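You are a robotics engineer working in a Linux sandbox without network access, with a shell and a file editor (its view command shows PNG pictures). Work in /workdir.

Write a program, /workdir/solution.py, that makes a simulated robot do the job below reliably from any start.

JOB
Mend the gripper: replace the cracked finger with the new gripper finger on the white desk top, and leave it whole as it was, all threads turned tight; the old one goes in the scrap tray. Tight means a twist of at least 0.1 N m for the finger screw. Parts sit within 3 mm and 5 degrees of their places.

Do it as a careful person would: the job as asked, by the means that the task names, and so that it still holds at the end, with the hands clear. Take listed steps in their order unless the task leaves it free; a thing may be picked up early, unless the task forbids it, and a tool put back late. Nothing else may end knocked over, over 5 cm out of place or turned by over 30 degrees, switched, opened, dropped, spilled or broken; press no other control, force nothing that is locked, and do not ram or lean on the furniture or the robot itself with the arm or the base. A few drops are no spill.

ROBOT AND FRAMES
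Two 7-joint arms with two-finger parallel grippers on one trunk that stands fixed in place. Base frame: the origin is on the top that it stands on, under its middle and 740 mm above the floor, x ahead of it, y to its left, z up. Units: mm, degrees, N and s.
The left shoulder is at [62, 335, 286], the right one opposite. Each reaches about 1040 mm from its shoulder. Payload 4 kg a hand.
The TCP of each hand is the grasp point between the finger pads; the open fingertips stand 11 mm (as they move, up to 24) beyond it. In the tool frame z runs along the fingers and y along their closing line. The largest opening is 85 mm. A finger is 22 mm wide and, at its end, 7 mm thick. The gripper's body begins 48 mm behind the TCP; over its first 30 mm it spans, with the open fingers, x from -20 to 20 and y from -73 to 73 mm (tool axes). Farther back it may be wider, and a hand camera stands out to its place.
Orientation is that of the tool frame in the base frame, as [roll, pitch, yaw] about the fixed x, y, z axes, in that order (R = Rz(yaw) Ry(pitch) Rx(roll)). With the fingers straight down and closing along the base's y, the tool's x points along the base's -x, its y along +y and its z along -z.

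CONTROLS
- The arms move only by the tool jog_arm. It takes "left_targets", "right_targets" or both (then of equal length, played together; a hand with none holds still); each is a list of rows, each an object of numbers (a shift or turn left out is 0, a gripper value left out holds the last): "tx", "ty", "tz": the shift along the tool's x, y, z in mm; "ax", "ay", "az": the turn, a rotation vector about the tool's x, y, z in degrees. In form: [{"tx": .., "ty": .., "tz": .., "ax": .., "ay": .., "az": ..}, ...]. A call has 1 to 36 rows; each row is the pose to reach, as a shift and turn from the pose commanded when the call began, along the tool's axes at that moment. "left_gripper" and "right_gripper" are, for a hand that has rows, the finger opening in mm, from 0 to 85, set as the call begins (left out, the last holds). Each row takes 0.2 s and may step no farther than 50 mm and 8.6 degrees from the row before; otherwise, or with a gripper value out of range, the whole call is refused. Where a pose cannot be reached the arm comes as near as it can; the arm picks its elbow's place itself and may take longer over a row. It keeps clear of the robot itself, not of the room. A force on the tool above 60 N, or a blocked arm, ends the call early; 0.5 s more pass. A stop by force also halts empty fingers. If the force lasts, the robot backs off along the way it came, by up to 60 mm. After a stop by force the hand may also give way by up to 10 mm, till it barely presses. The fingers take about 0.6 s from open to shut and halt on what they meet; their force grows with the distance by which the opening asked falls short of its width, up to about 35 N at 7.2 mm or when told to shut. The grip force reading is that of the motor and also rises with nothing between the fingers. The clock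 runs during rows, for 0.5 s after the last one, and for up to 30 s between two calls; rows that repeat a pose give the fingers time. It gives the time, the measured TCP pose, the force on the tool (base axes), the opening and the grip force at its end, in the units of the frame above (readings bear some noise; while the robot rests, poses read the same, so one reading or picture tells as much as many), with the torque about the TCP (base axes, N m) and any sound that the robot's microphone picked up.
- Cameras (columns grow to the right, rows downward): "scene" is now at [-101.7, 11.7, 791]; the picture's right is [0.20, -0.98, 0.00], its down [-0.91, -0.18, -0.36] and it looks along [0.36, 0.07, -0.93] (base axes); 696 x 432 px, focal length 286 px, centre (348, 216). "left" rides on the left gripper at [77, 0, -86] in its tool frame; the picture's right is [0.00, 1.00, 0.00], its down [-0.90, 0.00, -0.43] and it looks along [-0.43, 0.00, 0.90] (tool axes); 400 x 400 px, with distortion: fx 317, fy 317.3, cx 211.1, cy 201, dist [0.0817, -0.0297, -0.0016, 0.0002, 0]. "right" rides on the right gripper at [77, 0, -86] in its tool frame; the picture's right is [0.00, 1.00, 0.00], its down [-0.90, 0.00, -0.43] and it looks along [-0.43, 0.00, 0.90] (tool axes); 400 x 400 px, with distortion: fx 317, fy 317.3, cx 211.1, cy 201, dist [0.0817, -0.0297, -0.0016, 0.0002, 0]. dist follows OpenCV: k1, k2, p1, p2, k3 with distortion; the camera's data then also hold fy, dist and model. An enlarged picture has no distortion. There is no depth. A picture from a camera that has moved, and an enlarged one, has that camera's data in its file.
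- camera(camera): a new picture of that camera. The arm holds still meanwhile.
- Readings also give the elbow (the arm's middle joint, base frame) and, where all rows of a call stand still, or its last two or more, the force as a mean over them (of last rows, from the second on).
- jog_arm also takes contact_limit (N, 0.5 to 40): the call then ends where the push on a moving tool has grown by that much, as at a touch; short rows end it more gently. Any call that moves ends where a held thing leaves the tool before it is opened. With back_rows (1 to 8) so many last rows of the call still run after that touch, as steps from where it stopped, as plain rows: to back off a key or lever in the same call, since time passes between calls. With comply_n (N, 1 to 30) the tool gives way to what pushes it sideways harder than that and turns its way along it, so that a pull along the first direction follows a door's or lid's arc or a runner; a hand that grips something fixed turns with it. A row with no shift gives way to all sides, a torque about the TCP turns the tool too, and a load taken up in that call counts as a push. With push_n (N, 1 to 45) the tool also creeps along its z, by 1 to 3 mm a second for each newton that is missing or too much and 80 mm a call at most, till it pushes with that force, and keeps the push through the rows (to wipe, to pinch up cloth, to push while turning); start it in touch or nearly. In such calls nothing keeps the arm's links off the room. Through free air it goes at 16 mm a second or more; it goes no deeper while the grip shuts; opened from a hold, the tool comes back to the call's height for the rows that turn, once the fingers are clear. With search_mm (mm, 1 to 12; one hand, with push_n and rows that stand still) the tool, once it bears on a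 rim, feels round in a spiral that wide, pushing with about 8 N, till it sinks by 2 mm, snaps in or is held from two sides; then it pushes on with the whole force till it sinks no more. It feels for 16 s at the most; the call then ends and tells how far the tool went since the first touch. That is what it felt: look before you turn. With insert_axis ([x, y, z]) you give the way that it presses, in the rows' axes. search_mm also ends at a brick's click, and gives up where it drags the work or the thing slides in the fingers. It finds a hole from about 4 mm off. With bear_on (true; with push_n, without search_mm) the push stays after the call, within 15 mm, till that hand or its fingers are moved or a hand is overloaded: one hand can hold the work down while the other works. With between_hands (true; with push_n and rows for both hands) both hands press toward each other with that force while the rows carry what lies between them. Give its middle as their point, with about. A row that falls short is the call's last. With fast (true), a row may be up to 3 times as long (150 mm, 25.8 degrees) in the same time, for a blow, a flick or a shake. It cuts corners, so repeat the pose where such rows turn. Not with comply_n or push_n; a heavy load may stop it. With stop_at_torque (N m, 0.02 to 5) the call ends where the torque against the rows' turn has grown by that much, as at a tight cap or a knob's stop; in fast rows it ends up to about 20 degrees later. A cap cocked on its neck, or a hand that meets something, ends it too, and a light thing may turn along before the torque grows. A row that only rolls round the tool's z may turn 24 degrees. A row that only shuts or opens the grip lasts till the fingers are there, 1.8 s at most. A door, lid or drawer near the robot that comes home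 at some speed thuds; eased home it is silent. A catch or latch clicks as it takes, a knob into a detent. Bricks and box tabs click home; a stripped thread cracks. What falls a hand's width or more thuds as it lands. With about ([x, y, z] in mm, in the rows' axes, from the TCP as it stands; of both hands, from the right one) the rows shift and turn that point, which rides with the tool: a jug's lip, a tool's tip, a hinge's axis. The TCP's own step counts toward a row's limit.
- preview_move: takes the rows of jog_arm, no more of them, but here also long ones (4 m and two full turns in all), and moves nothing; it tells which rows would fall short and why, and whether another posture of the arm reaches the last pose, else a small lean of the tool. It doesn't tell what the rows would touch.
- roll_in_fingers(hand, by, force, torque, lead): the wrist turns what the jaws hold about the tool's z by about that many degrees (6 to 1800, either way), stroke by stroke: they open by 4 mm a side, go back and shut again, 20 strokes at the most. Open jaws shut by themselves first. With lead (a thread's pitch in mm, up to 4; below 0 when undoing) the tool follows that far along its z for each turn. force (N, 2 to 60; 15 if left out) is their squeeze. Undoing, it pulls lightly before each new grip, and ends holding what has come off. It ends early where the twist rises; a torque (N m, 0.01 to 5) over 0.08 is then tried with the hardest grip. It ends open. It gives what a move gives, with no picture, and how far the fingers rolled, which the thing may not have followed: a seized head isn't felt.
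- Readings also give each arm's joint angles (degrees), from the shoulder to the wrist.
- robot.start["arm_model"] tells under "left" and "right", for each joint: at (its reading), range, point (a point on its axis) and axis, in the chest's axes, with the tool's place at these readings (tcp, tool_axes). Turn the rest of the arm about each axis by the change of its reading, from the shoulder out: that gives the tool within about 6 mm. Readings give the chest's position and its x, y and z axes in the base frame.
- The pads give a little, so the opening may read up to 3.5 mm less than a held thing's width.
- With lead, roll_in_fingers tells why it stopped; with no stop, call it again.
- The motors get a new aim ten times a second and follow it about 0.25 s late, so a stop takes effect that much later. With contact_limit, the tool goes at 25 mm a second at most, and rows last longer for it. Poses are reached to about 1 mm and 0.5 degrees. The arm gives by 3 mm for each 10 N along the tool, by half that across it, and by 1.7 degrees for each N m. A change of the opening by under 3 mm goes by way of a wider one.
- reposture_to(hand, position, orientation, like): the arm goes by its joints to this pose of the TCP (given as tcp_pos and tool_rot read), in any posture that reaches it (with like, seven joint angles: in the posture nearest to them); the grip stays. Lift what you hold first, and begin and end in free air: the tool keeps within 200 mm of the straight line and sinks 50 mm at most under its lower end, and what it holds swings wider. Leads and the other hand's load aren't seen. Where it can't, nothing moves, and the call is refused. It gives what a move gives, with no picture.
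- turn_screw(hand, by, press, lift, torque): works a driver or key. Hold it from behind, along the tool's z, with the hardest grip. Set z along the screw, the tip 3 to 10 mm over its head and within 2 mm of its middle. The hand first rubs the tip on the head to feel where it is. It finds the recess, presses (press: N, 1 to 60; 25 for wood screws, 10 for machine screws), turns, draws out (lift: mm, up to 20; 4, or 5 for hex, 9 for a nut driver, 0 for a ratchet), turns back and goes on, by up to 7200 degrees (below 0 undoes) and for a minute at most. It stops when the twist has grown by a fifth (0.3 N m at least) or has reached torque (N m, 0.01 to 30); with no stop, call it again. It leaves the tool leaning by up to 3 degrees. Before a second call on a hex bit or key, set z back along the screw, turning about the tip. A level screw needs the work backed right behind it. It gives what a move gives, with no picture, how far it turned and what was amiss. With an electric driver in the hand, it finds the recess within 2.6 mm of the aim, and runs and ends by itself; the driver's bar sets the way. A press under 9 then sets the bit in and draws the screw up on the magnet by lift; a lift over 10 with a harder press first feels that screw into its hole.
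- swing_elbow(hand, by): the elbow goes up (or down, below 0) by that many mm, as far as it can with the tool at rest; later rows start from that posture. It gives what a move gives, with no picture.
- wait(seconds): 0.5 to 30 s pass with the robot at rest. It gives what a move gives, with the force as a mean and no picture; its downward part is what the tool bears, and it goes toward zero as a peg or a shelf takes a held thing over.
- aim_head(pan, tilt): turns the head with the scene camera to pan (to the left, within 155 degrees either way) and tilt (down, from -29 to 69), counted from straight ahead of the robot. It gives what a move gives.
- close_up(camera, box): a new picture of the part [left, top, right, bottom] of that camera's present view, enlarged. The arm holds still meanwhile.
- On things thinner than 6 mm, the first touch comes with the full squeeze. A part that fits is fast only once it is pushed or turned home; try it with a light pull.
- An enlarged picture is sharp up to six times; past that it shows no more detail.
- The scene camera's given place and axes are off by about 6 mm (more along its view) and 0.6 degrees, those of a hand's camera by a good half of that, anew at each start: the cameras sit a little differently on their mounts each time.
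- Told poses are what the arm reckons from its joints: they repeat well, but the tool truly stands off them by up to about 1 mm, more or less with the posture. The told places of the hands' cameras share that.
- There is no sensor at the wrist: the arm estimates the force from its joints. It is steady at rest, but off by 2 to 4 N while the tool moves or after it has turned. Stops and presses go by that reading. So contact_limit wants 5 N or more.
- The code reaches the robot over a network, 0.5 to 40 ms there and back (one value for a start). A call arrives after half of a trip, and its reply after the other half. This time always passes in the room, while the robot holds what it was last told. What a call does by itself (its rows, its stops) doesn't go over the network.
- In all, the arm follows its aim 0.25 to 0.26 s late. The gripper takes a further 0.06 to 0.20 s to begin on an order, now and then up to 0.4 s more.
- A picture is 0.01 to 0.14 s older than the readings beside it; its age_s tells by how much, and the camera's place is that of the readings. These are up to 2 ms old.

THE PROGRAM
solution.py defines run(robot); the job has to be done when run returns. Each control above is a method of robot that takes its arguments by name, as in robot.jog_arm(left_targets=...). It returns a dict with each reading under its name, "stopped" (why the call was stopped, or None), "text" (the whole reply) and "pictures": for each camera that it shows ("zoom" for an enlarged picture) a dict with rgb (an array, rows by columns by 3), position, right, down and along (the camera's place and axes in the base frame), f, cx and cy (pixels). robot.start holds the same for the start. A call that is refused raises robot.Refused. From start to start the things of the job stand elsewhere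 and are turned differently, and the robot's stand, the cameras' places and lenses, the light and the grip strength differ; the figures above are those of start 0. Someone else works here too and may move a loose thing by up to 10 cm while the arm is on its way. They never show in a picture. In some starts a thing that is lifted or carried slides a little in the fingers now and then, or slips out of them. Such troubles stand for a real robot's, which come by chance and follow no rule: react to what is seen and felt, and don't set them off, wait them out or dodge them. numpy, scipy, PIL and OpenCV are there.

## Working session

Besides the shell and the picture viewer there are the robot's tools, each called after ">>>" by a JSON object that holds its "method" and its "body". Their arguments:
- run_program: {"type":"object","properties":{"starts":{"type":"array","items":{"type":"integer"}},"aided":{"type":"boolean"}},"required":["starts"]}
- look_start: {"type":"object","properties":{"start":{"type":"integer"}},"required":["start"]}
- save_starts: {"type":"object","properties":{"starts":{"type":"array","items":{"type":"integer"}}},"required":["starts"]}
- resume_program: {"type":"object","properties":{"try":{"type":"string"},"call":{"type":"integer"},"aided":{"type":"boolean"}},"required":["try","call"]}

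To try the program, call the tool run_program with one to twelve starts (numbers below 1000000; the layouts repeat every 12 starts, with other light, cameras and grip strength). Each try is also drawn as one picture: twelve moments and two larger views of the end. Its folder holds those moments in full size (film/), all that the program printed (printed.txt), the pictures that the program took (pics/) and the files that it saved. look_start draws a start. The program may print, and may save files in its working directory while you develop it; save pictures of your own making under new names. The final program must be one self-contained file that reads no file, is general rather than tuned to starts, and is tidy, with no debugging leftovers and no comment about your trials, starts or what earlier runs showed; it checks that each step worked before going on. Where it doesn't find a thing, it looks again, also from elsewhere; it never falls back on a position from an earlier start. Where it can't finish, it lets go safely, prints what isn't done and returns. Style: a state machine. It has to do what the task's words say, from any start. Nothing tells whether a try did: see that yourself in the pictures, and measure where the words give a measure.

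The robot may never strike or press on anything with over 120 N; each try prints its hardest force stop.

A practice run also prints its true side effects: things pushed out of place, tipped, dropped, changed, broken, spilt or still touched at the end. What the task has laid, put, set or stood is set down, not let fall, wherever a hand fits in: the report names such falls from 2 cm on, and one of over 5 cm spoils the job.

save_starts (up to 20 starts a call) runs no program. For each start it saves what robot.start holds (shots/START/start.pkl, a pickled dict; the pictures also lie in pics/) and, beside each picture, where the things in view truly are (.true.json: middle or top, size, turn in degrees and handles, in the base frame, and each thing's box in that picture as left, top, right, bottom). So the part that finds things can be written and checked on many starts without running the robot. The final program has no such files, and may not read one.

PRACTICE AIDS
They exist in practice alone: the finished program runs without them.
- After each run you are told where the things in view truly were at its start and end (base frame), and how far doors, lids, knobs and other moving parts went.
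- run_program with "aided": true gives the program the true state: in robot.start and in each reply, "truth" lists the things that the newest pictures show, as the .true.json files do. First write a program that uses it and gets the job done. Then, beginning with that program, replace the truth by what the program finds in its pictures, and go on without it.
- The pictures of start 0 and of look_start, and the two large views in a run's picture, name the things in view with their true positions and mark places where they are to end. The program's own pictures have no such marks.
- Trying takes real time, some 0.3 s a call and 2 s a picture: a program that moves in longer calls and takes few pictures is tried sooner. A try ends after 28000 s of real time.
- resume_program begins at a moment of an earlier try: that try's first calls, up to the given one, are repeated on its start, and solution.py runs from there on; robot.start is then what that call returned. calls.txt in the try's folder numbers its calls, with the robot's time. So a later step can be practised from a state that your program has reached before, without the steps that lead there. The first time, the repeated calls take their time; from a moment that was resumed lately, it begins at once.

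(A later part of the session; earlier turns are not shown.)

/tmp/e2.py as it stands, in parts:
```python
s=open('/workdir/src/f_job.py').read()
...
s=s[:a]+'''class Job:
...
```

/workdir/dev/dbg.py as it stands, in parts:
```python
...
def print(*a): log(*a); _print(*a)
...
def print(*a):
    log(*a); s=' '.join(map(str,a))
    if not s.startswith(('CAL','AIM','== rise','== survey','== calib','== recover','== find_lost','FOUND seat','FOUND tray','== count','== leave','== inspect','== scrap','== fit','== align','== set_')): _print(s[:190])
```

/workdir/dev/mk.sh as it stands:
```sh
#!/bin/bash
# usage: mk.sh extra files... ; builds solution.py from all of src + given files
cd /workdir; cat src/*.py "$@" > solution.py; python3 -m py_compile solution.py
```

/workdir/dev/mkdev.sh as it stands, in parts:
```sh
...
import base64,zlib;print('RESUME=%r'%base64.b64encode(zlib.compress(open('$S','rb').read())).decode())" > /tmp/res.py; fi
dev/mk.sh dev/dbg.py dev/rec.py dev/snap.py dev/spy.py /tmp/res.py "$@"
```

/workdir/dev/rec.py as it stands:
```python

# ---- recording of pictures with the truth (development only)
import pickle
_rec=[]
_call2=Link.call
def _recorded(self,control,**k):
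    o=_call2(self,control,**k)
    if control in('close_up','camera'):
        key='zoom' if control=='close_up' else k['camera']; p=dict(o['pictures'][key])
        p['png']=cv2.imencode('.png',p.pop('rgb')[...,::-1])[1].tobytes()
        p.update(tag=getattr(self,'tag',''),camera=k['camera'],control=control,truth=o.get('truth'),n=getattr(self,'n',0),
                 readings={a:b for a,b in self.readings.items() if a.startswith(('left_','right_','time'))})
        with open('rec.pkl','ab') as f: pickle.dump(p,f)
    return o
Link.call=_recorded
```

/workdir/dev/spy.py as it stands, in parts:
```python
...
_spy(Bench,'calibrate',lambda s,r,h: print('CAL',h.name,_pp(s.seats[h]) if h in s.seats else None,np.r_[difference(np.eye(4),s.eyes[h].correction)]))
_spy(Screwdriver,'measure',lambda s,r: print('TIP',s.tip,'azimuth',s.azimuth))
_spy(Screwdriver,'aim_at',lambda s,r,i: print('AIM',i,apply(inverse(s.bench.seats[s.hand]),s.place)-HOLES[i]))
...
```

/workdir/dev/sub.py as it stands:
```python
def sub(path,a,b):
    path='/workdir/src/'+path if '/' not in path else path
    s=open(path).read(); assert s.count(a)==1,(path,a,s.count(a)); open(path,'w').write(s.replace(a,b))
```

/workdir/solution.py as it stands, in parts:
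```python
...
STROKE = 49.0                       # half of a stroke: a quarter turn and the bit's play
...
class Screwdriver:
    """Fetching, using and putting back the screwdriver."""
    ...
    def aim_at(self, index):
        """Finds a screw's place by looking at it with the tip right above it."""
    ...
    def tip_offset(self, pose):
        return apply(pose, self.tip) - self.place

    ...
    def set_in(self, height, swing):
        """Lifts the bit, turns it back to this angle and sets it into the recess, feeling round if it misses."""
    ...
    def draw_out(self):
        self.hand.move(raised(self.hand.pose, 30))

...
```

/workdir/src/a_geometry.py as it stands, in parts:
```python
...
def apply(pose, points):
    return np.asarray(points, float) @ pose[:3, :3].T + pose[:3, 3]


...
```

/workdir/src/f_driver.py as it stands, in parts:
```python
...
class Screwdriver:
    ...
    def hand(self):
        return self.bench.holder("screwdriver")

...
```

```bash
cd /workdir; cat src/c_vision.py
```

```text
# ---------------------------------------------------------------- pictures

def camera_pose(picture):
    axes = np.column_stack([picture[name] for name in ("right", "down", "along")])
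    return frame(picture["position"], Rotation.from_matrix(axes).as_matrix())


def smoothed(mask, operation, width):
    kernel = cv2.getStructuringElement(cv2.MORPH_ELLIPSE, (int(width) | 1,) * 2)
    return cv2.morphologyEx(mask.astype(np.uint8), operation, kernel) > 0


class View:
    """An enlarged picture with its pinhole camera and its white-balanced colours."""

    def __init__(self, picture, correction, white):
        self.told = camera_pose(picture)
        self.pose = self.told @ correction
        self.focal, self.centre = picture["f"], np.array([picture["cx"], picture["cy"]]) - 0.5
        self.rgb = (cv2.GaussianBlur(picture["rgb"].astype(np.float32), (0, 0), 1.0) + 4) / white
        red, green, blue = np.moveaxis(np.log(self.rgb), -1, 0)
        self.redness, self.yellowness = red - green, green - blue
        grey = (np.abs(self.redness) < 0.12) & (np.abs(self.yellowness) < 0.15)
        self.rgb /= np.percentile(self.rgb[grey, 1] if grey.mean() > 0.1 else self.rgb.max(-1), 75)
        self.light, self.excess = self.rgb.max(-1), self.rgb[..., 0] - self.rgb[..., 2]

    def mask(self, colour):
        (least_red, most_red), (least_yellow, most_yellow) = COLOURS[colour]
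        mask = ((self.redness > least_red) & (self.redness < most_red) & (self.light > 0.2)
                & (self.yellowness > least_yellow) & (self.yellowness < most_yellow))
        return smoothed(mask, cv2.MORPH_OPEN, 3)

    def pixels(self, points):
        local = (np.asarray(points) - self.pose[:3, 3]) @ self.pose[:3, :3]
        return self.centre + self.focal * local[..., :2] / np.maximum(local[..., 2:], 1.0)

    def ray(self, pixel):
        return self.pose[:3, :3] @ np.r_[(np.asarray(pixel) - self.centre) / self.focal, 1]

    def ground(self, pixel, height):
        """The point at this height that shows at the pixel."""
        ray = self.ray(pixel)
        return self.pose[:3, 3] + ray * (height - self.pose[2, 3]) / min(ray[2], -0.05)

    def pixel_size(self, point):
        return abs((point - self.pose[:3, 3]) @ self.pose[:3, 2]) / self.focal

    def sample(self, image, points):
        """The image's values where these points show."""
        columns, rows = np.moveaxis(self.pixels(points), -1, 0)
        return ndimage.map_coordinates(image.astype(np.float32), (rows, columns), order=1, mode="nearest")

    def blobs(self, mask, height, least, most, span=0.0, whole=True):
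        """(pixels, middle) of each patch of the mask whose area in mm2 lies in the range.

        Two patches within span of each other with something dark between them also count as one."""
        labels = ndimage.label(ndimage.binary_fill_holes(mask))[0]

        def within(patches, smallest):
            blobs = [(pixels, self.ground(pixels.mean(0), height)) for pixels in patches]
            return [(pixels, middle) for pixels, middle in blobs if smallest < len(pixels) * self.pixel_size(middle) ** 2 < most]

        if whole:
            labels[np.isin(labels, np.r_[labels[[0, -1]].ravel(), labels[:, [0, -1]].ravel()])] = 0
        pieces = within([np.c_[where[::-1]] for where in ndimage.value_indices(labels, ignore_value=0).values()], least / 6)
        pairs = [np.vstack([one, other]) for (one, here), (other, there) in itertools.combinations(pieces, 2)
                 if norm(here - there) < span and self.sample(self.light, np.linspace(here, there, 20)).min() < 0.38]
        return within([pixels for pixels, _ in pieces] + pairs, least)


class Eye:
    """A camera, with the correction of its told place once that is known."""

    def __init__(self, name, link, carrier=np.eye(4)):
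        picture = link.robot.start["pictures"][name]
        self.name, self.link = name, link
        self.size = np.array(picture["rgb"].shape[1::-1])
        self.focal, self.centre = picture["f"], np.array([picture["cx"], picture["cy"]])
        self.mount = inverse(carrier) @ camera_pose(picture)
        self.correction = np.eye(4)
        self.whites = []            # the colour of the desk in each wide view so far

    def view(self, picture):
        return View(picture, self.correction, np.median(self.whites, axis=0))

    def picture(self, low, high):
        box = [int(round(value)) for value in (*low, *high)]
        return self.link.call("close_up", camera=self.name, box=box)["pictures"]["zoom"]

    def wide(self):
        picture = self.picture((0, 0), self.size)
        rgb = picture["rgb"].reshape(-1, 3).astype(np.float32) + 4
        bright = rgb[rgb[:, 1] >= np.percentile(rgb[:, 1], 70)]
        self.whites.append(np.median(bright / bright[:, 1:2], axis=0))
        return self.view(picture)

    def close(self, carrier, point, half):
        """A view of what lies within so many mm of the point."""
        local = apply(inverse(carrier @ self.mount @ self.correction), point)
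        radius = np.clip(self.focal * half / max(local[2], 1), self.size.min() / 12, self.size.min() / 2)
        middle = np.clip(self.centre + self.focal * local[:2] / max(local[2], 1), radius, self.size - radius)
        return self.view(self.picture(middle - radius, middle + radius))

    def panorama(self, corners):
        """One sharp view, pieced together from four, of the ground that these corners span."""
        pixels = np.clip(self.wide().pixels(corners), 0, self.size)
        tile = self.size * min((np.ptp(pixels, axis=0) / self.size).max(), 1) / 2
        middle = np.clip((pixels.min(0) + pixels.max(0)) / 2, tile, self.size - tile)
        tiles = [self.picture(np.maximum(low - 2, 0), np.minimum(low + tile + 2, self.size))
                 for low in middle - tile * np.array([(0, 0), (0, 1), (1, 0), (1, 1)])]
        centre = np.max([(tile["cx"], tile["cy"]) for tile in tiles], 0)
        canvas = np.zeros((*self.size[::-1] * 2, 3), np.uint8)
        for tile in tiles:
            scale = tiles[0]["f"] / tile["f"]
            placing = np.c_[np.eye(2) * scale, centre - scale * np.array([tile["cx"], tile["cy"]])]
            cv2.warpAffine(tile["rgb"], placing, canvas.shape[1::-1], canvas, cv2.INTER_NEAREST, cv2.BORDER_TRANSPARENT)
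        return self.view(dict(tiles[0], rgb=canvas, cx=centre[0], cy=centre[1]))


# ---------------------------------------------------------------- the things and how they are found
# A finger's frame lies under the middle of its foot; x points away from its upright.
# A screw's lies under its head, z toward the head. The screwdriver's lies at its rear end, x toward the tip.

def prism(profile, width):
    return np.array([(x, y, z) for x, z in profile for y in (-width / 2, width / 2)], float)


def rod(profile):
    return np.array([apply(turn(z=angle), (radius, 0, z)) for radius, z in profile for angle in range(0, 360, 30)])


def resting(solids, rotation):
    """The frame of solids that lie so turned on a level, with their middle above the origin."""
    corners = apply(rotation, np.vstack(solids))
    return shift(*-corners[:, :2].mean(0), -corners[:, 2].min()) @ rotation


COLOURS = {"orange": ((0.38, 1.2), (0.28, 2.0)), "tan": ((0.14, 0.42), (0.11, 0.6)),
           "red": ((0.5, 2.5), (-0.3, 0.3)), "green": ((-1.5, -0.18), (0.15, 1.2)),
           "pale": ((-0.1, 0.1), (-0.13, 0.13))}
FINGER = [prism([(-32, 0), (32, 0), (32, 8), (-32, 8)], 24),
          prism([(-29, 8), (-15, 8), (-23, 70), (-29, 70)], 24)]
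PAD = prism([(-31.6, 39), (-29, 39), (-29, 70), (-31.6, 70)], 23)      # black, on the upright's front
FINGER_RESTS = [resting(FINGER, rotation) for rotation in
                (turn(), turn(x=90), turn(x=-90), turn(y=-90), turn(y=131.5))]
FOOT = 8.0                      # thickness of a finger's foot
HOLES = np.array([(20, 0, FOOT), (-2, 0, FOOT)], float)     # the outer and the inner one
POCKET_FLOOR = 74.0
OTHER_FINGER = shift(x=-98) @ turn(z=180)
TRAY = [prism([(-68, 0), (68, 0), (70, 28), (-70, 28)], 109)]
TRAY_FLOOR = 4.0
HOLE_WIDTH, HEAD_WIDTH = 7.4, 10.5
HEAD_RIM = 3.0                  # height of the visible rim of a screw's head over its underside
SHANK = 13.0                    # length of a screw under its head
SCREW = [rod([(5.25, 0), (5.25, HEAD_RIM), (4.2, 4)]), rod([(3, 0), (3, 1 - SHANK), (2.2, -SHANK)])]
SCREW_TILT = 77.0               # of a lying screw
SCREW_RESTS = [shift(z=5.1) @ turn(y=-SCREW_TILT), shift(z=4) @ turn(y=180)]
HANDLE = [(apply(turn(y=90), rod(profile)), green) for profile, green in (
    ([(9, 0), (13, 4), (15, 12), (15, 16)], True), ([(15, 16), (15, 55), (11.3, 76)], False),
    ([(11.3, 76), (11.8, 88), (10.3, 97), (6, 100)], True))]
DRIVER_DIP = 3.0                # a lying screwdriver points so far down
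CAP, NECK, DRIVER_LENGTH = 9.0, 90.0, 204.0    # from the screwdriver's rear end to its green parts and to its tip


class Canvas:
    """A coarse copy of some pixels of a view, against which solids are drawn."""

    def __init__(self, view, pixels, margin):
        size = np.ptp(pixels, axis=0) + 1
        self.view, self.scale, self.corner = view, min(1.0, 70 / size.max()), pixels.min(0) - margin
        seen = np.zeros(size[::-1] + 2 * margin, np.float32)
        seen[tuple((pixels - self.corner).T[::-1])] = 1
        seen = cv2.resize(seen, None, fx=self.scale, fy=self.scale, interpolation=cv2.INTER_AREA)
        self.seen = cv2.GaussianBlur(seen, (0, 0), 1.0)
        columns, rows = (self.corner[axis] + (np.arange(seen.shape[1 - axis]) + 0.5) / self.scale for axis in (0, 1))
        self.pictured = np.outer((rows > 0) & (rows < view.light.shape[0]), (columns > 0) & (columns < view.light.shape[1]))

    def draw(self, pose, parts):
        """Parts are (corners, whether they have the colour), the hindmost first."""
        canvas = np.zeros(self.seen.shape, np.uint8)
        for corners, coloured in parts:
            outline = (self.view.pixels(apply(pose, corners)) - self.corner + 0.5) * self.scale - 0.5
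            cv2.fillConvexPoly(canvas, cv2.convexHull(np.int32(outline * 16)), 255 * coloured, cv2.LINE_AA, 4)
        return cv2.GaussianBlur(canvas.astype(np.float32) / 255 * self.pictured, (0, 0), 1.0)

    def overlap(self, drawing):
        return 2 * (drawing * self.seen).sum() / ((drawing ** 2).sum() + (self.seen ** 2).sum())

    def middle(self, drawing):
        moments = cv2.moments(drawing)
        return (np.array([moments["m10"], moments["m01"]]) / max(moments["m00"], 1e-6) + 0.5) / self.scale - 0.5 + self.corner


def descend(misfit, guess, steps):
    """(least misfit, its place) near the guess."""
    simplex = guess + np.vstack([np.zeros(len(steps)), np.diag(steps)])
    fit = minimize(misfit, guess, method="Nelder-Mead", options={"initial_simplex": simplex, "xatol": 0.15, "fatol": 1e-4})
    return fit.fun, fit.x


def match(view, blob, solids, rests, height, pad=None, doubt=lambda pose: 0.0):
    """(overlap less doubt, pose) of the placement of the solids on a level that best explains the blob."""
    pixels, middle = blob
    canvas = Canvas(view, pixels, int(np.ptp(pixels, axis=0).max() * 0.4) + 4)
    found = []
    for rest in rests:
        def placed(place):
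            return level((*place[:2], height), place[2]) @ rest

        def drawn(place):
            pose = placed(place)
            padded = pad is not None and (view.pose[:3, 3] - pose[:3, 3]) @ pose[:3, 0] < pad[:, 0].min()
            return canvas.draw(pose, [(corners, True) for corners in solids] + [(pad, False)] * int(padded))

        def misfit(place):
            return 1 - canvas.overlap(drawn(place))

        guesses = [np.r_[(2 * middle - view.ground(canvas.middle(drawn((*middle[:2], yaw))), middle[2]))[:2], yaw]
                   for yaw in range(0, 360, 15)]
        for guess in sorted(guesses, key=misfit)[:3 if rest is rests[0] else 2]:
            lack, place = descend(misfit, guess, (2, 2, 6))
            found.append((1 - lack - doubt(placed(place)) - 0.015 * (rest is not rests[0]), placed(place)))
    return max(found, key=lambda each: each[0])


def find_fingers(view, colour, height=0.0, rests=FINGER_RESTS):
    def lacks_hole(pose):
        """The two legs are much alike in outline; the foot is the one with holes."""
        sight = unit(apply(inverse(pose), view.pose[:3, 3]) - HOLES[0])
        hole = HOLES[0] * (1, 1, sight[2] > 0)
        upright = cv2.convexHull(np.float32(view.pixels(apply(pose, FINGER[1]))))
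        if abs(sight[2]) < 0.4 or sight[2] > 0 <= cv2.pointPolygonTest(upright, tuple(view.pixels(apply(pose, hole))), False):
            return 0.0
        face = view.sample(view.excess, apply(pose, [hole + (x, y, 0) for x in range(-7, 8) for y in range(-7, 8)]))
        dark, light = np.percentile(face, (6, 60))
        return 0.06 * np.clip((dark / max(light, 0.05) - 0.8) / 0.1, 0, 1)

    mask = smoothed(view.mask(colour), cv2.MORPH_CLOSE, 7 if colour == "tan" else 1)
    return [match(view, blob, FINGER, rests, height, PAD, lacks_hole) for blob in view.blobs(mask, height + 18, 500, 4500, 75)]


def find_loose_fingers(view, colour, seat):
    """Fingers on the seat, in the tray or on the desk, but not the gripper's other one."""
    def off_the_gripper(pose):
        middles = [apply(mounted, (-10, 0, 18)) for mounted in (seat, seat @ OTHER_FINGER)]
        return norm(view.ground(view.pixels(apply(pose, (-10, 0, 18))), middles[0][2]) - middles).min() > 40

    def amid_red(pose):
        middle = apply(pose, (-10, 0, 18))
        around = [apply(level((*middle[:2], 0), yaw), (reach, 0, 0)) for yaw in range(0, 360, 15) for reach in (22, 32)]
        red, bare = view.sample(view.mask("red"), around).mean(), view.sample(view.mask("pale"), around).mean()
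        return red > max(bare, 0.15)

    found = [each for each in find_fingers(view, colour, POCKET_FLOOR, FINGER_RESTS[:1]) if distance(each[1], seat) < 30]
    for height in (0.0, TRAY_FLOOR):
        found += [(score, pose) for score, pose in find_fingers(view, colour, height)
                  if off_the_gripper(pose) and amid_red(pose) == (height == TRAY_FLOOR)]
    return found


def find_trays(view):
    return [match(view, blob, TRAY, [turn()], 0.0) for blob in view.blobs(view.mask("red"), 15, 10000, 24000, whole=False)]


def find_mounts(view):
    """Poses of a mounted tan finger that faces an orange one."""
    tan = view.mask("tan")
    found = []
    for overlap, intact in find_fingers(view, "orange", POCKET_FLOOR, FINGER_RESTS[:1]):
        cracked = intact @ OTHER_FINGER
        foot = [(x, y, FOOT) for x in (-10, 6, 9, 12, 28) for y in (-8, -4, 4, 8)]
        found.append((overlap * min(1.0, 0.5 + view.sample(tan, apply(cracked, foot)).mean()), cracked))
    return found


def find_drivers(view):
    """Lying screwdrivers: a green neck between a dark grip and a shaft."""
    green = view.mask("green")
    handle = green | (view.light < 0.45)
    yaws = np.arange(0, 360, 1.5)
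    axes = np.array([(turn(z=yaw) @ turn(y=DRIVER_DIP))[:3, 0] for yaw in yaws])
    found = []
    for _, collar in view.blobs(green, 14, 200, 3000):
        sight = unit(view.pose[:3, 3] - collar)
        sideways = unit(np.cross(axes, sight))

        def mean(image, along, across, which=slice(None)):
            """Means along the axis, for each yaw and each distance from the axis."""
            points = (collar + np.subtract(along, NECK)[:, None, None, None] * axes[which][:, None]
                      + np.array(across)[:, None] * sideways[which][:, None])
            return view.sample(image, points).mean(0)

        behind = np.arange(14, 62, 4)
        fit = mean(handle, behind, np.arange(-15, 16, 2)).mean(1) - mean(handle, behind, (-21, -19, -17, 17, 19, 21)).mean(1)
        best = [np.argmax(fit)]
        yaw = yaws[best][0] + np.average(wrap(yaws - yaws[best]), weights=np.maximum(fit - 0.9 * fit[best], 0) + 1e-12)
        grip = mean(handle & ~green, np.arange(36, 60, 3), (-5, 0, 5), best).mean()
        cap = min(1.0, mean(green, np.arange(-16, 20, 2), (-8, -4, 4, 8), best).mean() / 0.08)
        cuts = np.array([mean(view.light, [along], np.arange(-10, 10.1, 0.5), best)[0] for along in range(122, 200, 2)])
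        streaks = np.abs(cuts - ndimage.median_filter(cuts, (1, 27), mode="nearest"))[:, 10:-10].max(1)
        shaft = min(1.0, (streaks > 0.06).mean() / 0.5)
        lean = axes[best][0] @ sight / sight[2]
        pose = level((*collar[:2], 13), yaw) @ turn(y=DRIVER_DIP) @ shift(x=-NECK + 9 * min(lean, 0))
        if sight[2] > 0.35:
            found.append((grip * (0.8 + 0.2 * cap) * (0.7 + 0.3 * shaft), pose))
    return found


def fit_driver(views):
    """(overlap, pose) of a screwdriver in any attitude, from several views of its handle."""
    greens = {view: [pixels for pixels, _ in view.blobs(view.mask("green"), 60, 20, 4000, whole=False)] for view in views}
    canvases = [Canvas(view, np.vstack(patches), 70) for view, patches in greens.items() if patches]

    def placed(values):
        return level(values[:3], values[3]) @ turn(y=values[4]) @ shift(x=-CAP)

    def misfit(values):
        pose, lacks = placed(values), []
        for canvas in canvases:
            view = canvas.view
            parts = sorted(HANDLE, key=lambda part: -norm(apply(pose, part[0].mean(0)) - view.pose[:3, 3]))
            lacks.append(1 - canvas.overlap(canvas.draw(pose, parts)))
        lowest = min(values[2] - 15, apply(pose, (DRIVER_LENGTH, 0, 0))[2])
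        return np.mean(lacks) + min(max(lowest, 0) / 300, 0.06) + (min(lowest, 0) / 30) ** 2

    guesses = []
    for pair in itertools.combinations(views, 2):
        origins = np.array([view.pose[:3, 3] for view in pair])
        for patches in itertools.product(*(greens[view] for view in pair)):
            rays = unit(np.array([view.ray(pixels.mean(0)) for view, pixels in zip(pair, patches)]))
            ends = origins + rays * np.linalg.lstsq(rays.T * (1, -1), origins[1] - origins[0], rcond=None)[0][:, None]
            if norm(ends[0] - ends[1]) < 12 and 0 < ends[0, 2] < 260 and all(norm(ends[0] - each[:3]) > 12 for each in guesses):
                guesses.append(min((np.r_[ends.mean(0), yaw, dip] for yaw in range(0, 360, 12)
                                    for dip in (-50, -25, 0, 20, 40, 55, 70)), key=misfit))
    fits = [descend(misfit, guess, (4, 4, 6, 8, 8)) for guess in sorted(guesses, key=misfit)[:3]]
    lack, values = min(fits, key=lambda fit: fit[0], default=(1, np.zeros(5)))
    return 1 - lack, placed(values)


def find_specks(view):
    """Points where something as small as a screw stands out from the desk or from the tray's floor."""
    shades = np.uint8(np.clip(np.log(view.rgb) * 60 + 200, 0, 255))
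    ground = cv2.medianBlur(shades, int(32 / view.pixel_size(view.ground(view.centre, 0))) | 1)
    odd = cv2.absdiff(shades, ground).max(-1) / 60
    even = (view.mask("pale") & (view.light > 0.5) | view.mask("red")) & (odd < 0.17)
    around = np.array([turn(z=angle)[:3, 0] * 17 for angle in range(0, 360, 15)])
    specks = [(view.sample(even, middle + around).mean(), middle)
              for _, middle in view.blobs(smoothed(odd > 0.3, cv2.MORPH_CLOSE, 3), 4, 35, 300)]
    return [(0.8 * evenness, frame(middle * (1, 1, 0)) @ SCREW_RESTS[0]) for evenness, middle in specks]


def find_screws(view):
    """Loose screws: in an enlarged view by their glinting facets and threads, else as mere specks."""
    size = view.pixel_size(view.ground(view.centre, 0))
    if size > 0.3:
        return find_specks(view)
    edges = np.max([ndimage.gaussian_gradient_magnitude(np.log(view.rgb[..., colour]), 0.25 / size) for colour in (0, 1)], 0)
    steel = ndimage.binary_fill_holes(smoothed(edges / size > 0.14, cv2.MORPH_CLOSE, 1.6 / size))
    steel = smoothed(smoothed(steel, cv2.MORPH_OPEN, 2.5 / size), cv2.MORPH_ERODE, 0.6 / size)
    height = TRAY_FLOOR if view.mask("red").mean() > 0.4 else 0.0
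    found = [match(view, blob, SCREW, SCREW_RESTS, height) for blob in view.blobs(steel, height + 4, 60, 260)]
    return [(score, pose if pose[2, 2] > 0 else frame(pose[:3, 3], SCREW_RESTS[1][:3, :3])) for score, pose in found]


def find_bare(view):
    """A map of how far around there is nothing but even, pale ground."""
    light, redness, yellowness = (view.sample(image, GROUND) for image in (view.light, view.redness, view.yellowness))
    edges = ndimage.morphological_gradient(np.log(light), size=3)
    pixels = view.pixels(GROUND)
    bare = ((light > 0.5) & (edges < 0.15) & (np.abs(redness) < 0.1) & (np.abs(yellowness) < 0.13)
            & (pixels > 0).all(-1) & (pixels < view.light.shape[::-1]).all(-1))
    return CELL * ndimage.distance_transform_edt(np.pad(bare, 1))[1:-1, 1:-1]


def find_circles(view, pose, middles, diameter, leeway):
    """Screw heads or holes on a finger's foot, looked for about these points of the finger's frame.

    Returns their places in the base frame and how clear each is, from 0 to about 1."""
    cell, radius = 0.15, diameter / 2
    span = np.arange(-leeway - radius - 3, leeway + radius + 3.01, cell)
    grid = np.stack([*np.meshgrid(span, span, indexing="ij"), np.zeros((len(span),) * 2)], -1)
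    tops = np.array([view.sample(view.excess, apply(pose, middle + grid)) for middle in middles])
    tops /= max(np.percentile(tops, 90), 0.1)
    near = np.arange(-int((radius + 2) / cell), int((radius + 2) / cell) + 1) * cell
    outward = np.hypot(*np.meshgrid(near, near)) - radius
    ring = outward * np.exp(-(outward / 0.7) ** 2) / np.maximum(outward + radius, 1)
    edges = np.array([cv2.filter2D(top, -1, ring / ring[ring > 0].sum()) for top in tops])
    together = ndimage.maximum_filter(edges, (1, 13, 13)).mean(0) * (np.abs(grid).max(-1) <= leeway)
    common = grid[np.unravel_index(together.argmax(), together.shape)]
    places, strengths = [], []
    for middle, edge in zip(middles, edges):
        edge = edge * (norm(grid - common) < 2.8)
        weights = np.maximum(edge - 0.93 * edge.max(), 0) + 1e-12
        places.append(middle + np.average(grid.reshape(-1, 3), 0, weights.ravel()))
        strengths.append(edge.max())
    return apply(pose, places), np.array(strengths)


def shows_steel(view, place):
    """Whether a screw's head at this place hides the colour of the foot, as an empty hole does not."""
    inside, around = (view.sample(view.excess, [place + turn(z=angle)[:3, 0] * reach for angle in range(0, 360, 10) for reach in reaches])
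                      for reaches in ((1.7, 2.9, 3.7, 4.4), (7.5,)))
    return inside.mean() < 0.4 * np.percentile(around, 75)


def find_bit(views, size):
    """The pixel where the held screwdriver's black tip ends, from views of it over changing ground.

    size is the width of a pixel at the tip."""
    light = np.max([view.light for view in views], axis=0)
    dark = np.maximum(1 - light / np.median(light), 0)

    def box(width, height, right=0.0, down=0.0):
        mean = ndimage.uniform_filter(dark, (int(height / size), int(width / size)))
        return ndimage.shift(mean, (-down / size, -right / size), order=0, cval=1)

    fit = box(6, 2) - np.max([box(9, 2, down=-5), box(2, 4, right=-5), box(2, 4, right=5)], axis=0)
    row, column = np.unravel_index(fit.argmax(), fit.shape)
    if fit[row, column] < 0.25:
        return None
    corner = np.array([column - int(4.5 / size), row - int(5 / size)])
    black = dark[corner[1]:row + int(1 / size), corner[0]:column + int(4.5 / size)] > 0.55 * box(6, 2)[row, column]
    columns = np.nonzero(black.sum(0) > 2)[0]
    middle = (columns[0] + columns[-1]) / 2
    if not 5.3 < np.ptp(columns) * size < 7.2:
        return None
    return corner + (middle, black.argmax(0)[columns[np.abs(columns - middle) * size < 2.7]].mean() - 0.5)


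def adjust(sightings, guess):
    """The camera's correction and the seat's pose that explain several views of the seat's two screws."""
    def unpack(values):
        return frame(values[:3]) @ turn(*values[3:6]), level((*values[6:8], POCKET_FLOOR), values[8])

    def residuals(values):
        correction, seat = unpack(values)
        heads = apply(seat, HOLES + (0, 0, HEAD_RIM))
        errors = []
        for view, pixels in sightings:
            view.pose = view.told @ correction
            errors.append((view.pixels(heads) - pixels).ravel() * view.pixel_size(heads[0]))
        return np.r_[np.concatenate(errors) / 0.12, values[:6] / (2, 2, 5, 0.35, 0.35, 0.35)]

    fit = least_squares(residuals, np.r_[np.zeros(6), guess[:2, 3], heading(guess[:3, 0])])
    residuals(fit.x)
    return (*unpack(fit.x), 0.12 * np.abs(fit.fun[:-6]).max())
```

```bash
cd /workdir; python3 - <<'E'
import sys; sys.path.insert(0,'dev')
from sub import sub
sub('dev/spy.py',"lambda s,r: print('TIP',s.tip,'azimuth',s.azimuth)","lambda s,r: print('TIP',s.tip.round(2),'collar %.2f'%s.collar,'op',s.hand.opening,'azimuth %.0f'%s.azimuth,'ok',r,'pads',apply(s.bit,(0,0,-s.tip[2])).round(1))")
E
cat dev/q2.py; cat dev/mkdev.sh; time python3 dev/q2.py 2>&1 | tail -60
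```

```text
# offline walk through the travels of a whole job: where the parked hand goes, and the legs
exec(open('/workdir/dev/p3.py').read().split("def row")[0])
def fake(b):
    def rep(self,target,joints):
        path=self.arm.skeleton(np.linspace(self.joints,joints,11))[2]
        if self.held: LOG.append((self.held[:6],path[-1].round().astype(int).tolist(),'xmax %d'%path[:,0].max(),int(norm(np.diff(path,axis=0)).sum())))
        put(self,target,joints); return True
    Hand.reposture=rep
def put(h,pose,joints):
    r=h.link.readings; r[h.name+'_joint angles']=joints; r[h.name+'_tcp_pos']=pose[:3,3]; r[h.name+'_tool_rot']=Rotation.from_matrix(pose[:3,:3]).as_euler('xyz',degrees=True); h.aim=pose
def row(k):
    global LOG; LOG=[]
    J,b=bench_for(k); d=J.driver; fake(b)
    def op(h,o): b.link.readings[h.name+'_opening']=o
    p=best(grab(b,J.pick_driver)(b.places['screwdriver'])); pk=p.hand; w=pk.other; d.home=b.places['screwdriver']; b.room.things.pop('screwdriver')
    put(pk,p.poses[2],p.joints[2]); pk.held='screwdriver'; pk.grasp=p.detail; op(pk,27)
    neck,rear=d.meeting(pk,pk.grasp); pk.go(neck.poses[1],neck.joints[1:]); op(w,55); w.travel(rear.poses[0],rear.joints[0]); put(w,rear.poses[1],rear.joints[1]); pk.held=None; w.held='screwdriver'; w.grasp=d.rear_grasp; op(w,33); put(pk,neck.poses[0],neck.joints[0]); op(pk,46)
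    LOG.append('|hover'); wk=cheapest(d.work_options(w),''); w.go(wk.poses[0],wk.joints); put(w,wk.poses[1],wk.joints[1])
    LOG.append('|old'); o=best(grab(b,J.take_old_finger)(b.places['seat'])); h=o.hand; h.go(o.poses[0],o.joints); put(h,o.poses[2],o.joints[2])
    place=min(J.tray_places(b.places['tray']),key=lambda c:c[0]+way_down(h,c[1],o.detail,['old finger']).cost)[1]
    h.held='old finger'; h.grasp=o.detail; t=way_down(h,place,o.detail,['old finger']); h.go(t.poses[0],t.joints); h.held=None; put(h,t.poses[2],t.joints[2]); b.note('old finger',place)
    LOG.append('|new'); n=best(J.new_finger_ways(b.places['new finger']))
    if np.isfinite(n.cost):
        h=n.hand; h.go(n.poses[0],n.joints); put(h,n.poses[2],n.joints[2]); b.room.things.pop('new finger'); h.held='new finger'; h.grasp=n.detail; t=way_down(h,b.seats[h],n.detail,['seat']); h.go(t.poses[0],t.joints); h.held=None
    b.room.things.pop('new finger',None); b.note('new finger',b.places['seat'])
    for i in (1,0):
        LOG.append('|screw'); s=best(J.screw_ways(place,i)); h=s.hand; h.go(s.poses[0],s.joints); put(h,s.poses[2],s.joints[2]); h.held='screw'; h.grasp=s.detail; op(h,11); t=J.way_to_seat(h,'screw',s.detail); h.go(t.poses[0],t.joints); h.held=None; J.filled.add(i)
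    LOG.append('|hover'); w.go(wk.poses[0],wk.joints); put(w,wk.poses[1],wk.joints[1])
    g=cheapest(d.ways_home(pk),'').detail; neck,rear=d.meeting(pk,g); LOG.append('|back'); w.go(rear.poses[1],rear.joints[1:]); pk.travel(neck.poses[0],neck.joints[0]); put(pk,neck.poses[1],neck.joints[1]); w.held=None; put(w,rear.poses[0],rear.joints[0]); pk.held='screwdriver'; pk.grasp=g
    t=d.way_home(pk,g); pk.go(t.poses[0],t.joints)
    tot={}
    for l in LOG:
        if not isinstance(l,str): tot[l[0]]=tot.get(l[0],0)+l[3]
    return k,tot,' '.join(l if isinstance(l,str) else '%s%s'%(l[1],l[2][4:]) for l in LOG if isinstance(l,str) or l[0]=='screwd' or len(sys.argv)>1)
def safe(k):
    try: return row(k)
    except Trouble as t: return k,repr(t),LOG
from multiprocessing import Pool
for r in Pool(2).imap(safe,range(12)): print(*r)
#!/bin/bash
# usage: mkdev.sh [snapshot.pkl|-] [extra files]
cd /workdir; S=$1; shift
echo "" > /tmp/res.py
if [ -n "$S" ] && [ "$S" != "-" ]; then python3 -c "
import base64,zlib;print('RESUME=%r'%base64.b64encode(zlib.compress(open('$S','rb').read())).decode())" > /tmp/res.py; fi
dev/mk.sh dev/dbg.py dev/rec.py dev/snap.py dev/spy.py /tmp/res.py "$@"
0 {'screwd': 2163, 'old fi': 329, 'new fi': 287, 'screw': 722} [194, 100, 183] 210 [181, 24, 257] 195 |hover [137, 10, 348] 204 [110, 78, 400] 137 [110, 78, 320] 110 |old [110, 89, 348] 110 [167, -168, 299] 177 [196, -297, 314] 199 [225, -425, 330] 226 |new |screw |screw |hover [196, -299, 327] 226 [167, -174, 325] 199 [110, 78, 320] 177 |back [110, 89, 348] 110 [188, -8, 341] 188 [205, -8, 268] 204 [194, 100, 183] 195 [207, 177, 110] 210
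1 {'screwd': 2083, 'old fi': 305, 'new fi': 306, 'screw': 832} [184, -123, 219] 204 [220, -26, 243] 220 |hover [190, -78, 320] 229 |old [190, -89, 378] 191 [207, 168, 254] 228 [216, 296, 247] 224 [225, 425, 240] 232 |new |screw |screw |hover [216, 299, 260] 232 [207, 173, 280] 223 [231, 2, 440] 239 [190, -78, 320] 230 |back [197, 6, 270] 224 [184, -123, 219] 220 [204, -221, 110] 204
2 {'screwd': 2396, 'old fi': 338, 'new fi': 225, 'screw': 692} [262, 28, 326] 286 [262, 28, 246] 262 |hover [220, -111, 369] 246 [190, -278, 320] 220 |old [164, -443, 247] 202 [155, -495, 240] 163 |new |screw |screw |hover [173, -386, 280] 177 [190, -278, 320] 195 |back [190, -289, 348] 192 [247, -6, 270] 246 [262, 28, 326] 262 [177, -433, 109] 286
3 {'screwd': 2819, 'old fi': 367, 'new fi': 280, 'screw': 697} [136, -488, 207] 135 [234, -373, 370] 234 [344, -135, 265] 344 [314, -32, 240] 344 |hover [243, -136, 295] 296 [190, -278, 320] 243 |old [430, -10, 357] 429 [331, 146, 247] 429 [378, 291, 240] 377 |new |screw [212, 24, 168] 377 |screw |hover |back [252, -203, 220] 300 [238, -371, 367] 252 [165, -469, 199] 238 [108, -445, 107] 164
4 {'screwd': 1930, 'old fi': 375, 'screw': 830} [281, -109, 255] 289 [215, 25, 245] 280 |hover [248, -114, 365] 254 [190, -178, 320] 247 |old [238, -325, 299] 238 [285, -460, 330] 285 |new |screw |screw |hover [238, -319, 325] 285 [190, -178, 320] 238 |back [197, -6, 270] 242 [281, -109, 255] 280 [249, -329, 108] 289
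5 {'screwd': 2491, 'old fi': 332, 'new fi': 327, 'screw': 786} [265, -179, 214] 265 [192, -64, 224] 265 [178, -30, 262] 193 |hover [198, -34, 293] 205 [190, -78, 400] 197 [190, -78, 320] 190 |old [190, -89, 378] 191 [207, 168, 254] 228 [216, 296, 247] 224 [225, 425, 240] 232 |new |screw |screw |hover [216, 299, 260] 232 [207, 173, 280] 223 [231, 2, 440] 239 [190, -78, 320] 230 |back [190, -89, 378] 191 [198, -40, 267] 197 [205, 9, 265] 205 [192, -64, 224] 193 [265, -179, 214] 265 [233, -165, 110] 265
6 {'screwd': 1980, 'old fi': 323, 'new fi': 307, 'screw': 755} [218, -267, 189] 218 [269, -75, 239] 269 [266, 27, 242] 268 |hover [183, -59, 373] 246 [190, -178, 320] 190 |old [238, -325, 299] 238 [285, -460, 330] 285 |new |screw |screw |hover [238, -319, 325] 285 [190, -178, 320] 238 |back [190, -189, 348] 192 [190, -73, 347] 190 [247, -6, 270] 246 [269, -75, 239] 268 [218, -267, 189] 269 [218, -267, 109] 218
7 {'screwd': 1656, 'old fi': 325, 'screw': 838} [77, -191, 216] 80 [180, 27, 263] 179 |hover [189, -39, 279] 205 [155, -105, 354] 189 [140, -128, 320] 154 |old [220, -235, 299] 220 [300, -330, 330] 300 |new |screw |screw |hover [220, -229, 325] 300 [140, -128, 320] 220 |back [149, -116, 330] 148 [189, -42, 266] 189 [205, -9, 265] 205 [77, -191, 216] 179 [79, -218, 109] 80
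8 {'screwd': 2198, 'old fi': 356, 'new fi': 393, 'screw': 817} [397, 326, 214] 416 [400, 79, 287] 419 [354, -33, 243] 399 |hover [374, 110, 387] 373 [410, 178, 320] 409 |old [348, 324, 254] 410 [285, 460, 240] 347 |new |screw |screw |hover [348, 319, 280] 347 [410, 178, 320] 409 |back [410, 189, 348] 412 [369, 83, 338] 410 [350, 7, 270] 368 [400, 79, 287] 399 [397, 326, 214] 419 [417, 355, 110] 416
9 {'screwd': 2063, 'old fi': 316, 'new fi': 316, 'screw': 702} [166, -103, 230] 204 [217, -29, 239] 216 |hover [190, -78, 320] 229 |old [190, -89, 378] 191 [207, 168, 254] 228 [216, 296, 247] 224 [225, 425, 240] 232 |new |screw |screw |hover [216, 299, 260] 232 [207, 173, 280] 223 [231, 2, 440] 239 [190, -78, 320] 230 |back [197, 6, 270] 224 [166, -103, 230] 216 [205, -185, 108] 204
10 {'screwd': 2424, 'old fi': 327, 'new fi': 249, 'screw': 751} [215, 124, 183] 248 [181, 24, 257] 214 |hover [137, 10, 348] 204 [110, 78, 400] 137 [110, 78, 320] 110 |old [110, 89, 348] 110 [167, -168, 254] 176 [225, -425, 240] 250 |new |screw |screw |hover [167, -174, 280] 249 [163, 5, 440] 182 [110, 78, 320] 162 |back [110, 89, 348] 110 [188, -8, 341] 188 [205, -8, 268] 204 [215, 124, 183] 214 [249, 225, 110] 248
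11 {'screwd': 2518, 'old fi': 321, 'new fi': 279, 'screw': 708} [225, 141, 273] 240 [185, 26, 255] 226 |hover [137, 10, 348] 204 [110, 78, 400] 137 [110, 78, 320] 110 |old [110, 89, 348] 110 [167, -168, 254] 176 [225, -425, 240] 250 |new |screw |screw |hover [196, -299, 260] 226 [167, -174, 280] 199 [163, 5, 440] 182 [110, 78, 320] 162 |back [110, 89, 348] 110 [188, -8, 341] 188 [205, -8, 268] 204 [225, 141, 273] 226 [240, 220, 109] 240
real	0m59.348s
user	1m54.167s
sys	0m0.538s
```

```bash
cd /workdir; cat dev/snap.py dev/dbg.py; cat dev/env.py | head -60; ls dev
```

```text
# ---- snapshots for resume_program (development only)
import pickle,io,base64,zlib,traceback,time as _time
class _P(pickle.Pickler):
    def persistent_id(s,o):
        if o is s.robot: return 'robot'
        if isinstance(o,type) and globals().get(o.__name__) is o and o.__module__==Hand.__module__: return o.__name__
class _U(pickle.Unpickler):
    def persistent_load(s,k): return s.robot if k=='robot' else globals()[k]
def _snap(job):
    L=job.bench.link; L.readings.pop('pictures',None); f=io.BytesIO(); p=_P(f); p.robot=L.robot; p.dump(job)
    open('snap_%04d_%s.pkl'%(getattr(L,'n',0),job.state),'wb').write(f.getvalue())
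def _wrap(name):
    f=getattr(Job,name)
    def g(self):
        L=self.bench.link
        if self.state==name:
            print('== %s call %d t %.0f cpu %.0f'%(name,getattr(L,'n',0),L.readings['time_s'],_time.process_time())); L.tag=name; _snap(self)
            if name in STOP_AT: return 'done'
        return f(self)
    setattr(Job,name,g)
STOP_AT=(); RESUME=None; PATCH=None
for _n,_f in list(vars(Job).items()):
    if callable(_f) and getattr(_f,'__code__',None) and _f.__code__.co_argcount==1 and _n not in('run','decide','finished','steps','next_step','efforts') and not _n.startswith('_'): _wrap(_n)
def run(robot):
    if RESUME:
        u=_U(io.BytesIO(zlib.decompress(base64.b64decode(RESUME)))); u.robot=robot; job=u.load(); job.bench.link.readings.update(robot.start); upgrade(job)
    else: job=Job(robot)
    if PATCH: PATCH(job)
    try: job.run()
    except Exception: print(traceback.format_exc()[-900:])
    print('end call',job.bench.link.n,'t',job.bench.link.readings['time_s'])
def upgrade(job):
    b=job.bench; r=b.room
    if hasattr(job,'filled'): return
    if not hasattr(r,'remote'):
        r.remote=np.full(GROUND.shape[:2],1e4); r.bare=np.zeros(GROUND.shape[:2])
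        keep={k:v for k,v in r.things.items() if k!='old finger' or ground_under(b.places[k])!=74}; r.things={k:v for k,v in keep.items() if k in('seat','tray')}; r.things['g']=r.ground[:3]; r.claim(r.things); r.things=keep
        for t in keep: r.claim([t],15)
        for p in np.array(b.bare,float): r.bare=np.maximum(r.bare,48-norm(GROUND-p))
        b.bare=r.bare
    b.lost=set(job.lost); job.filled=set(job.moved); job.left=set(BOTH); job.done.add('count_screws'); job.stages=set()
    d=job.driver
    for h in b.hands:
        h.stopover=None; h.grasp=None; h.__dict__.pop('load',None)
        if h.held=='screwdriver': h.grasp=d.rear_grasp if d.neck_grasp is None else Grasp(d.neck_grasp,27)
        elif h.held: h.grasp=Grasp(job.grasp,22.5)

# ---- development only
np.set_printoptions(precision=2,suppress=True,linewidth=190)
_call=Link.call
_print=print
def log(*a):
    with open('log.txt','a') as f: _print(*a,file=f)
def print(*a): log(*a); _print(*a)
def _logged(self,control,**k):
    self.n=getattr(self,'n',0)+1
    try: o=_call(self,control,**k)
    except Trouble as t:
        self.n-=1; print('   REFUSED',control,t); raise
    h=k.get('hand') or ('left' if 'left_targets' in k else 'right' if 'right_targets' in k else None)
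    if control=='preview_move': log(self.n,control,o['text'][:300]); return o
    if h and h+'_tcp_pos' in o:
        extra=[l for l in o['text'].split('\n') if not any(l.startswith(p) for p in('left_','right_','time_s','chest','head pan','truth','left joints','right joints','stopped in'))]
        log(' ',self.n,control[:5],'t',o['time_s'],h[0],o[h+'_tcp_pos'],o[h+'_tool_rot'],'F',o[h+'_wrist_force'],'op',o[h+'_opening'],o[h+'_grasp_force'],'q',[round(x) for x in o[h+'_joint angles']],('like '+str([round(x) for x in k['like']])) if 'like' in k else '','STOP '+o['stopped'][:110] if o['stopped'] else '',extra or '')
    else: log(' ',self.n,control,k.get('camera',''),'t',o.get('time_s'))
    return o
Link.call=_logged
def truth(link,name): return [t for t in link.readings.get('truth',[]) if name in t['name']]
def print(*a):
    log(*a); s=' '.join(map(str,a))
    if not s.startswith(('CAL','AIM','== rise','== survey','== calib','== recover','== find_lost','FOUND seat','FOUND tray','== count','== leave','== inspect','== scrap','== fit','== align','== set_')): _print(s[:190])
import sys; sys.path.insert(0,'/workdir/dev')
import glob as _g
for _f in sorted(_g.glob('/workdir/src/*.py')): exec(compile(open(_f).read(),_f,'exec'))
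from data import *
np.set_printoptions(precision=2,suppress=True,linewidth=190)
def tool(p,h=None):
    h=h or p['camera']; r=p['readings']; return frame(r[h+'_tcp_pos'],Rotation.from_euler('xyz',r[h+'_tool_rot'],degrees=True).as_matrix())
def white_of(P,cam):
    W=[]
    for p in P:
        if p['camera']==cam and p['f']<400:
            rgb=p['rgb'].reshape(-1,3).astype(np.float32)+4; b=rgb[rgb[:,1]>=np.percentile(rgb[:,1],70)]; W.append(np.median(b/b[:,1:2],axis=0))
    return np.median(W,axis=0) if W else np.float32([1.05,1,0.9])
def views(run,corr=None):
    P=load(run); W={c:white_of(P,c) for c in('scene','left','right')}
    for p in P: p['white']=W[p['camera']]
    return P
def V(p,c=np.eye(4)): return View(p,c,p['white'])
def snapshot(path):
    import io
    class R:
        start=pickle.load(open('/workdir/shots/1/start.pkl','rb'))
    class U(pickle.Unpickler):
        def persistent_load(s,k): return R if k=='robot' else globals()[k]
    return U(open(_g.glob('/workdir/runs/'+path)[0],'rb')).load()
c1.py
d1.py
d2.py
d3.py
d4.py
d5.py
data.py
dbg.py
dlib.py
drop.py
e1.py
e10.py
e11.py
e12.py
e13.py
e14.py
e15.py
e16.py
e17.py
e18.py
e19.py
e2.py
e20.py
e21.py
e3.py
e4.py
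e5.py
e6.py
e7.py
e8.py
e9.py
ends.py
env.py
g1.py
g2.py
g3.py
k1.py
k2.py
lib.py
mk.sh
mkdev.sh
p1.py
p2.py
p3.py
p4.py
p5.py
p6.py
p7.py
p8.py
q1.py
q2.py
q3.py
rec.py
res.py
snap.py
spy.py
src_046
src_049
src_053
src_mid
strokes.py
sub.py
t1.py
v1.py
v2.py
v3.py
v4.py
v4.sh
v5.py
v6.py
v7.py
v8.py
v9.py
x1.py
x2.py
x3.py
```

```bash
cd /workdir; cat > /tmp/p_meas.py <<'E'
def _undo(self,index):
    self.aim_at(index); self.set_in(self.heights[index],-STROKE); print('IN',self.tip_offset(self.hand.pose)); self.draw_out(); raise SystemExit
Screwdriver.undo=_undo
_run=run
def run(robot):
    try: _run(robot)
    except SystemExit: print('stopped')
E
dev/mkdev.sh - /tmp/p_meas.py; python3 -c "import ast;ast.parse(open('solution.py').read())"
```

```text
(no output)
```

>>> {"method": "run_program", "body": {"starts": [75,79,80], "aided": true}}

```text
start 75: the program ran to its end; ended at 156 s after 87 calls; force stops 0; side effects: gr driver is still touched; picture: runs/054_start75/film.png
truly, at the start (base frame, mm): gripper finger middle [309.0, -158.0, 35.0], turned -145.0 degrees; gripper finger middle [190.0, -171.0, 109.0], turned 90.0 degrees; cracked finger middle [190.0, -269.0, 109.0], turned -90.0 degrees; scrap tray top [211.0, 25.0, 4.0], turned 62.0 degrees; leaflet middle [512.0, -175.0, 133.0], turned -81.0 degrees; safety goggles middle [530.0, -660.0, 37.0], turned -105.0 degrees; leaflet middle [841.0, -220.0, 133.0], turned 90.0 degrees; cross screwdriver middle [110.0, -446.0, 15.0], turned -23.0 degrees; scrap tray middle [211.0, 25.0, 14.0], turned 62.0 degrees; tape measure middle [760.0, 240.0, 33.0], turned 115.0 degrees
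truly, at the end (base frame, mm): gripper finger middle [309.0, -158.0, 35.0], turned -145.0 degrees; gripper finger middle [190.0, -171.0, 109.0], turned 90.0 degrees; finger screw middle [190.0, -267.0, 77.0], turned -90.0 degrees; finger screw middle [190.0, -289.0, 77.0], turned -90.0 degrees; cracked finger middle [190.0, -269.0, 109.0], turned -90.0 degrees; scrap tray top [211.0, 25.0, 4.0], turned 62.0 degrees; cross screwdriver middle [187.0, -291.0, 215.0], turned -115.0 degrees; screw holder middle [76.0, -143.0, 7.0], turned -81.0 degrees; leaflet middle [512.0, -175.0, 133.0], turned -81.0 degrees; scrap tray middle [211.0, 25.0, 14.0], turned 62.0 degrees
   REFUSED reposture_to reposture_to was refused: it found no way there; nothing moved
   REFUSED reposture_to reposture_to was refused: it found no way there; nothing moved
   REFUSED reposture_to reposture_to was refused: it found no way there; nothing moved
   REFUSED reposture_to reposture_to was refused: it found no way there; nothing moved
== pick_driver call 42 t 86 cpu 9
GOT screwdriver right DRIVER_GRASPS[44] op 28.1 at [  14.6 -403.6   17.7] yaw -24.0 tilt 3 stopover False
== pass_driver call 53 t 107 cpu 11
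== undo_screws call 65 t 132 cpu 12
TIP [  1.04  -3.96 156.16] collar 1.41 op 29.2 azimuth 10 ok True pads [ 1.6 -0.   0.1]
IN [-0.13  0.47  1.99]
stopped

start 79: the program ran to its end; ended at 158 s after 77 calls; force stops 0; side effects: gr driver is still touched; picture: runs/054_start79/film.png
truly, at the start (base frame, mm): gripper finger middle [83.0, 78.0, 35.0], turned -1.0 degrees; gripper finger middle [140.0, -21.0, 109.0], turned 90.0 degrees; cracked finger middle [140.0, -119.0, 109.0], turned -90.0 degrees; scrap tray top [208.0, 186.0, 4.0], turned -101.0 degrees; leaflet middle [442.0, -60.0, 133.0], turned -80.0 degrees; scrap tray middle [208.0, 186.0, 14.0], turned -101.0 degrees; safety goggles middle [480.0, -510.0, 37.0], turned -105.0 degrees; leaflet middle [791.0, -70.0, 133.0], turned 90.0 degrees; cross screwdriver middle [91.0, -221.0, 15.0], turned 4.0 degrees; tape measure middle [710.0, 390.0, 33.0], turned 115.0 degrees
truly, at the end (base frame, mm): gripper finger middle [83.0, 78.0, 35.0], turned -1.0 degrees; gripper finger middle [140.0, -21.0, 109.0], turned 90.0 degrees; finger screw middle [140.0, -1.0, 77.0], turned -90.0 degrees; finger screw middle [140.0, -117.0, 77.0], turned -90.0 degrees; finger screw middle [140.0, -139.0, 77.0], turned -90.0 degrees; cracked finger middle [140.0, -119.0, 109.0], turned -90.0 degrees; scrap tray top [208.0, 186.0, 4.0], turned -101.0 degrees; cross screwdriver middle [141.0, -135.0, 216.0], turned 38.0 degrees; screw holder middle [12.0, -115.0, 7.0], turned -110.0 degrees; leaflet middle [442.0, -60.0, 133.0], turned -80.0 degrees; scrap tray middle [208.0, 186.0, 14.0], turned -101.0 degrees
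== pick_driver call 37 t 85 cpu 10
GOT screwdriver left DRIVER_GRASPS[22] op 26.4 at [ -13.  -228.1   17.7] yaw 3.3 tilt 3 stopover False
== pass_driver call 47 t 104 cpu 12
== undo_screws call 57 t 130 cpu 12
TIP [  0.16   1.15 156.12] collar 2.14 op 28.7 azimuth 10 ok True pads [3. 0. 0.]
IN [ 0.54 -0.39  2.02]
stopped

start 80: the program ran to its end; ended at 150 s after 79 calls; force stops 0; side effects: gr driver is still touched; picture: runs/054_start80/film.png
truly, at the start (base frame, mm): gripper finger middle [530.0, -202.0, 35.0], turned 33.0 degrees; gripper finger middle [410.0, 71.0, 109.0], turned -90.0 degrees; finger screw middle [410.0, 73.0, 77.0], turned 90.0 degrees; finger screw middle [410.0, 51.0, 77.0], turned 90.0 degrees; finger screw middle [410.0, 167.0, 77.0], turned 90.0 degrees; finger screw middle [410.0, 189.0, 77.0], turned 90.0 degrees; cracked finger middle [410.0, 169.0, 109.0], turned 90.0 degrees; scrap tray top [370.0, -132.0, 4.0], turned 91.0 degrees; scrap tray middle [370.0, -132.0, 14.0], turned 91.0 degrees; leaflet middle [189.0, 39.0, 133.0], turned 87.0 degrees; screw holder middle [564.0, 54.0, 7.0], turned 64.0 degrees; cross screwdriver middle [408.0, 358.0, 15.0], turned -173.0 degrees
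truly, at the end (base frame, mm): gripper finger middle [530.0, -202.0, 35.0], turned 33.0 degrees; gripper finger middle [410.0, 71.0, 109.0], turned -90.0 degrees; finger screw middle [410.0, 73.0, 77.0], turned 90.0 degrees; finger screw middle [410.0, 51.0, 77.0], turned 90.0 degrees; finger screw middle [410.0, 167.0, 77.0], turned 90.0 degrees; finger screw middle [410.0, 189.0, 77.0], turned 90.0 degrees; cracked finger middle [410.0, 169.0, 109.0], turned 90.0 degrees; scrap tray top [370.0, -132.0, 4.0], turned 91.0 degrees; cross screwdriver middle [407.0, 185.0, 216.0], turned -63.0 degrees; leaflet middle [189.0, 39.0, 133.0], turned 87.0 degrees; screw holder middle [564.0, 54.0, 7.0], turned 64.0 degrees; scrap tray middle [370.0, -132.0, 14.0], turned 91.0 degrees
== pick_driver call 37 t 80 cpu 7
GOT screwdriver right DRIVER_GRASPS[22] op 26.4 at [511.7 371.   17.7] yaw -173.3 tilt 3 stopover False
== pass_driver call 49 t 97 cpu 10
== undo_screws call 60 t 127 cpu 11
TIP [  0.08  -0.51 155.42] collar 1.90 op 28.9 azimuth 50 ok True pads [ 2.7 -0.   0. ]
IN [0.04 0.44 1.81]
stopped
```

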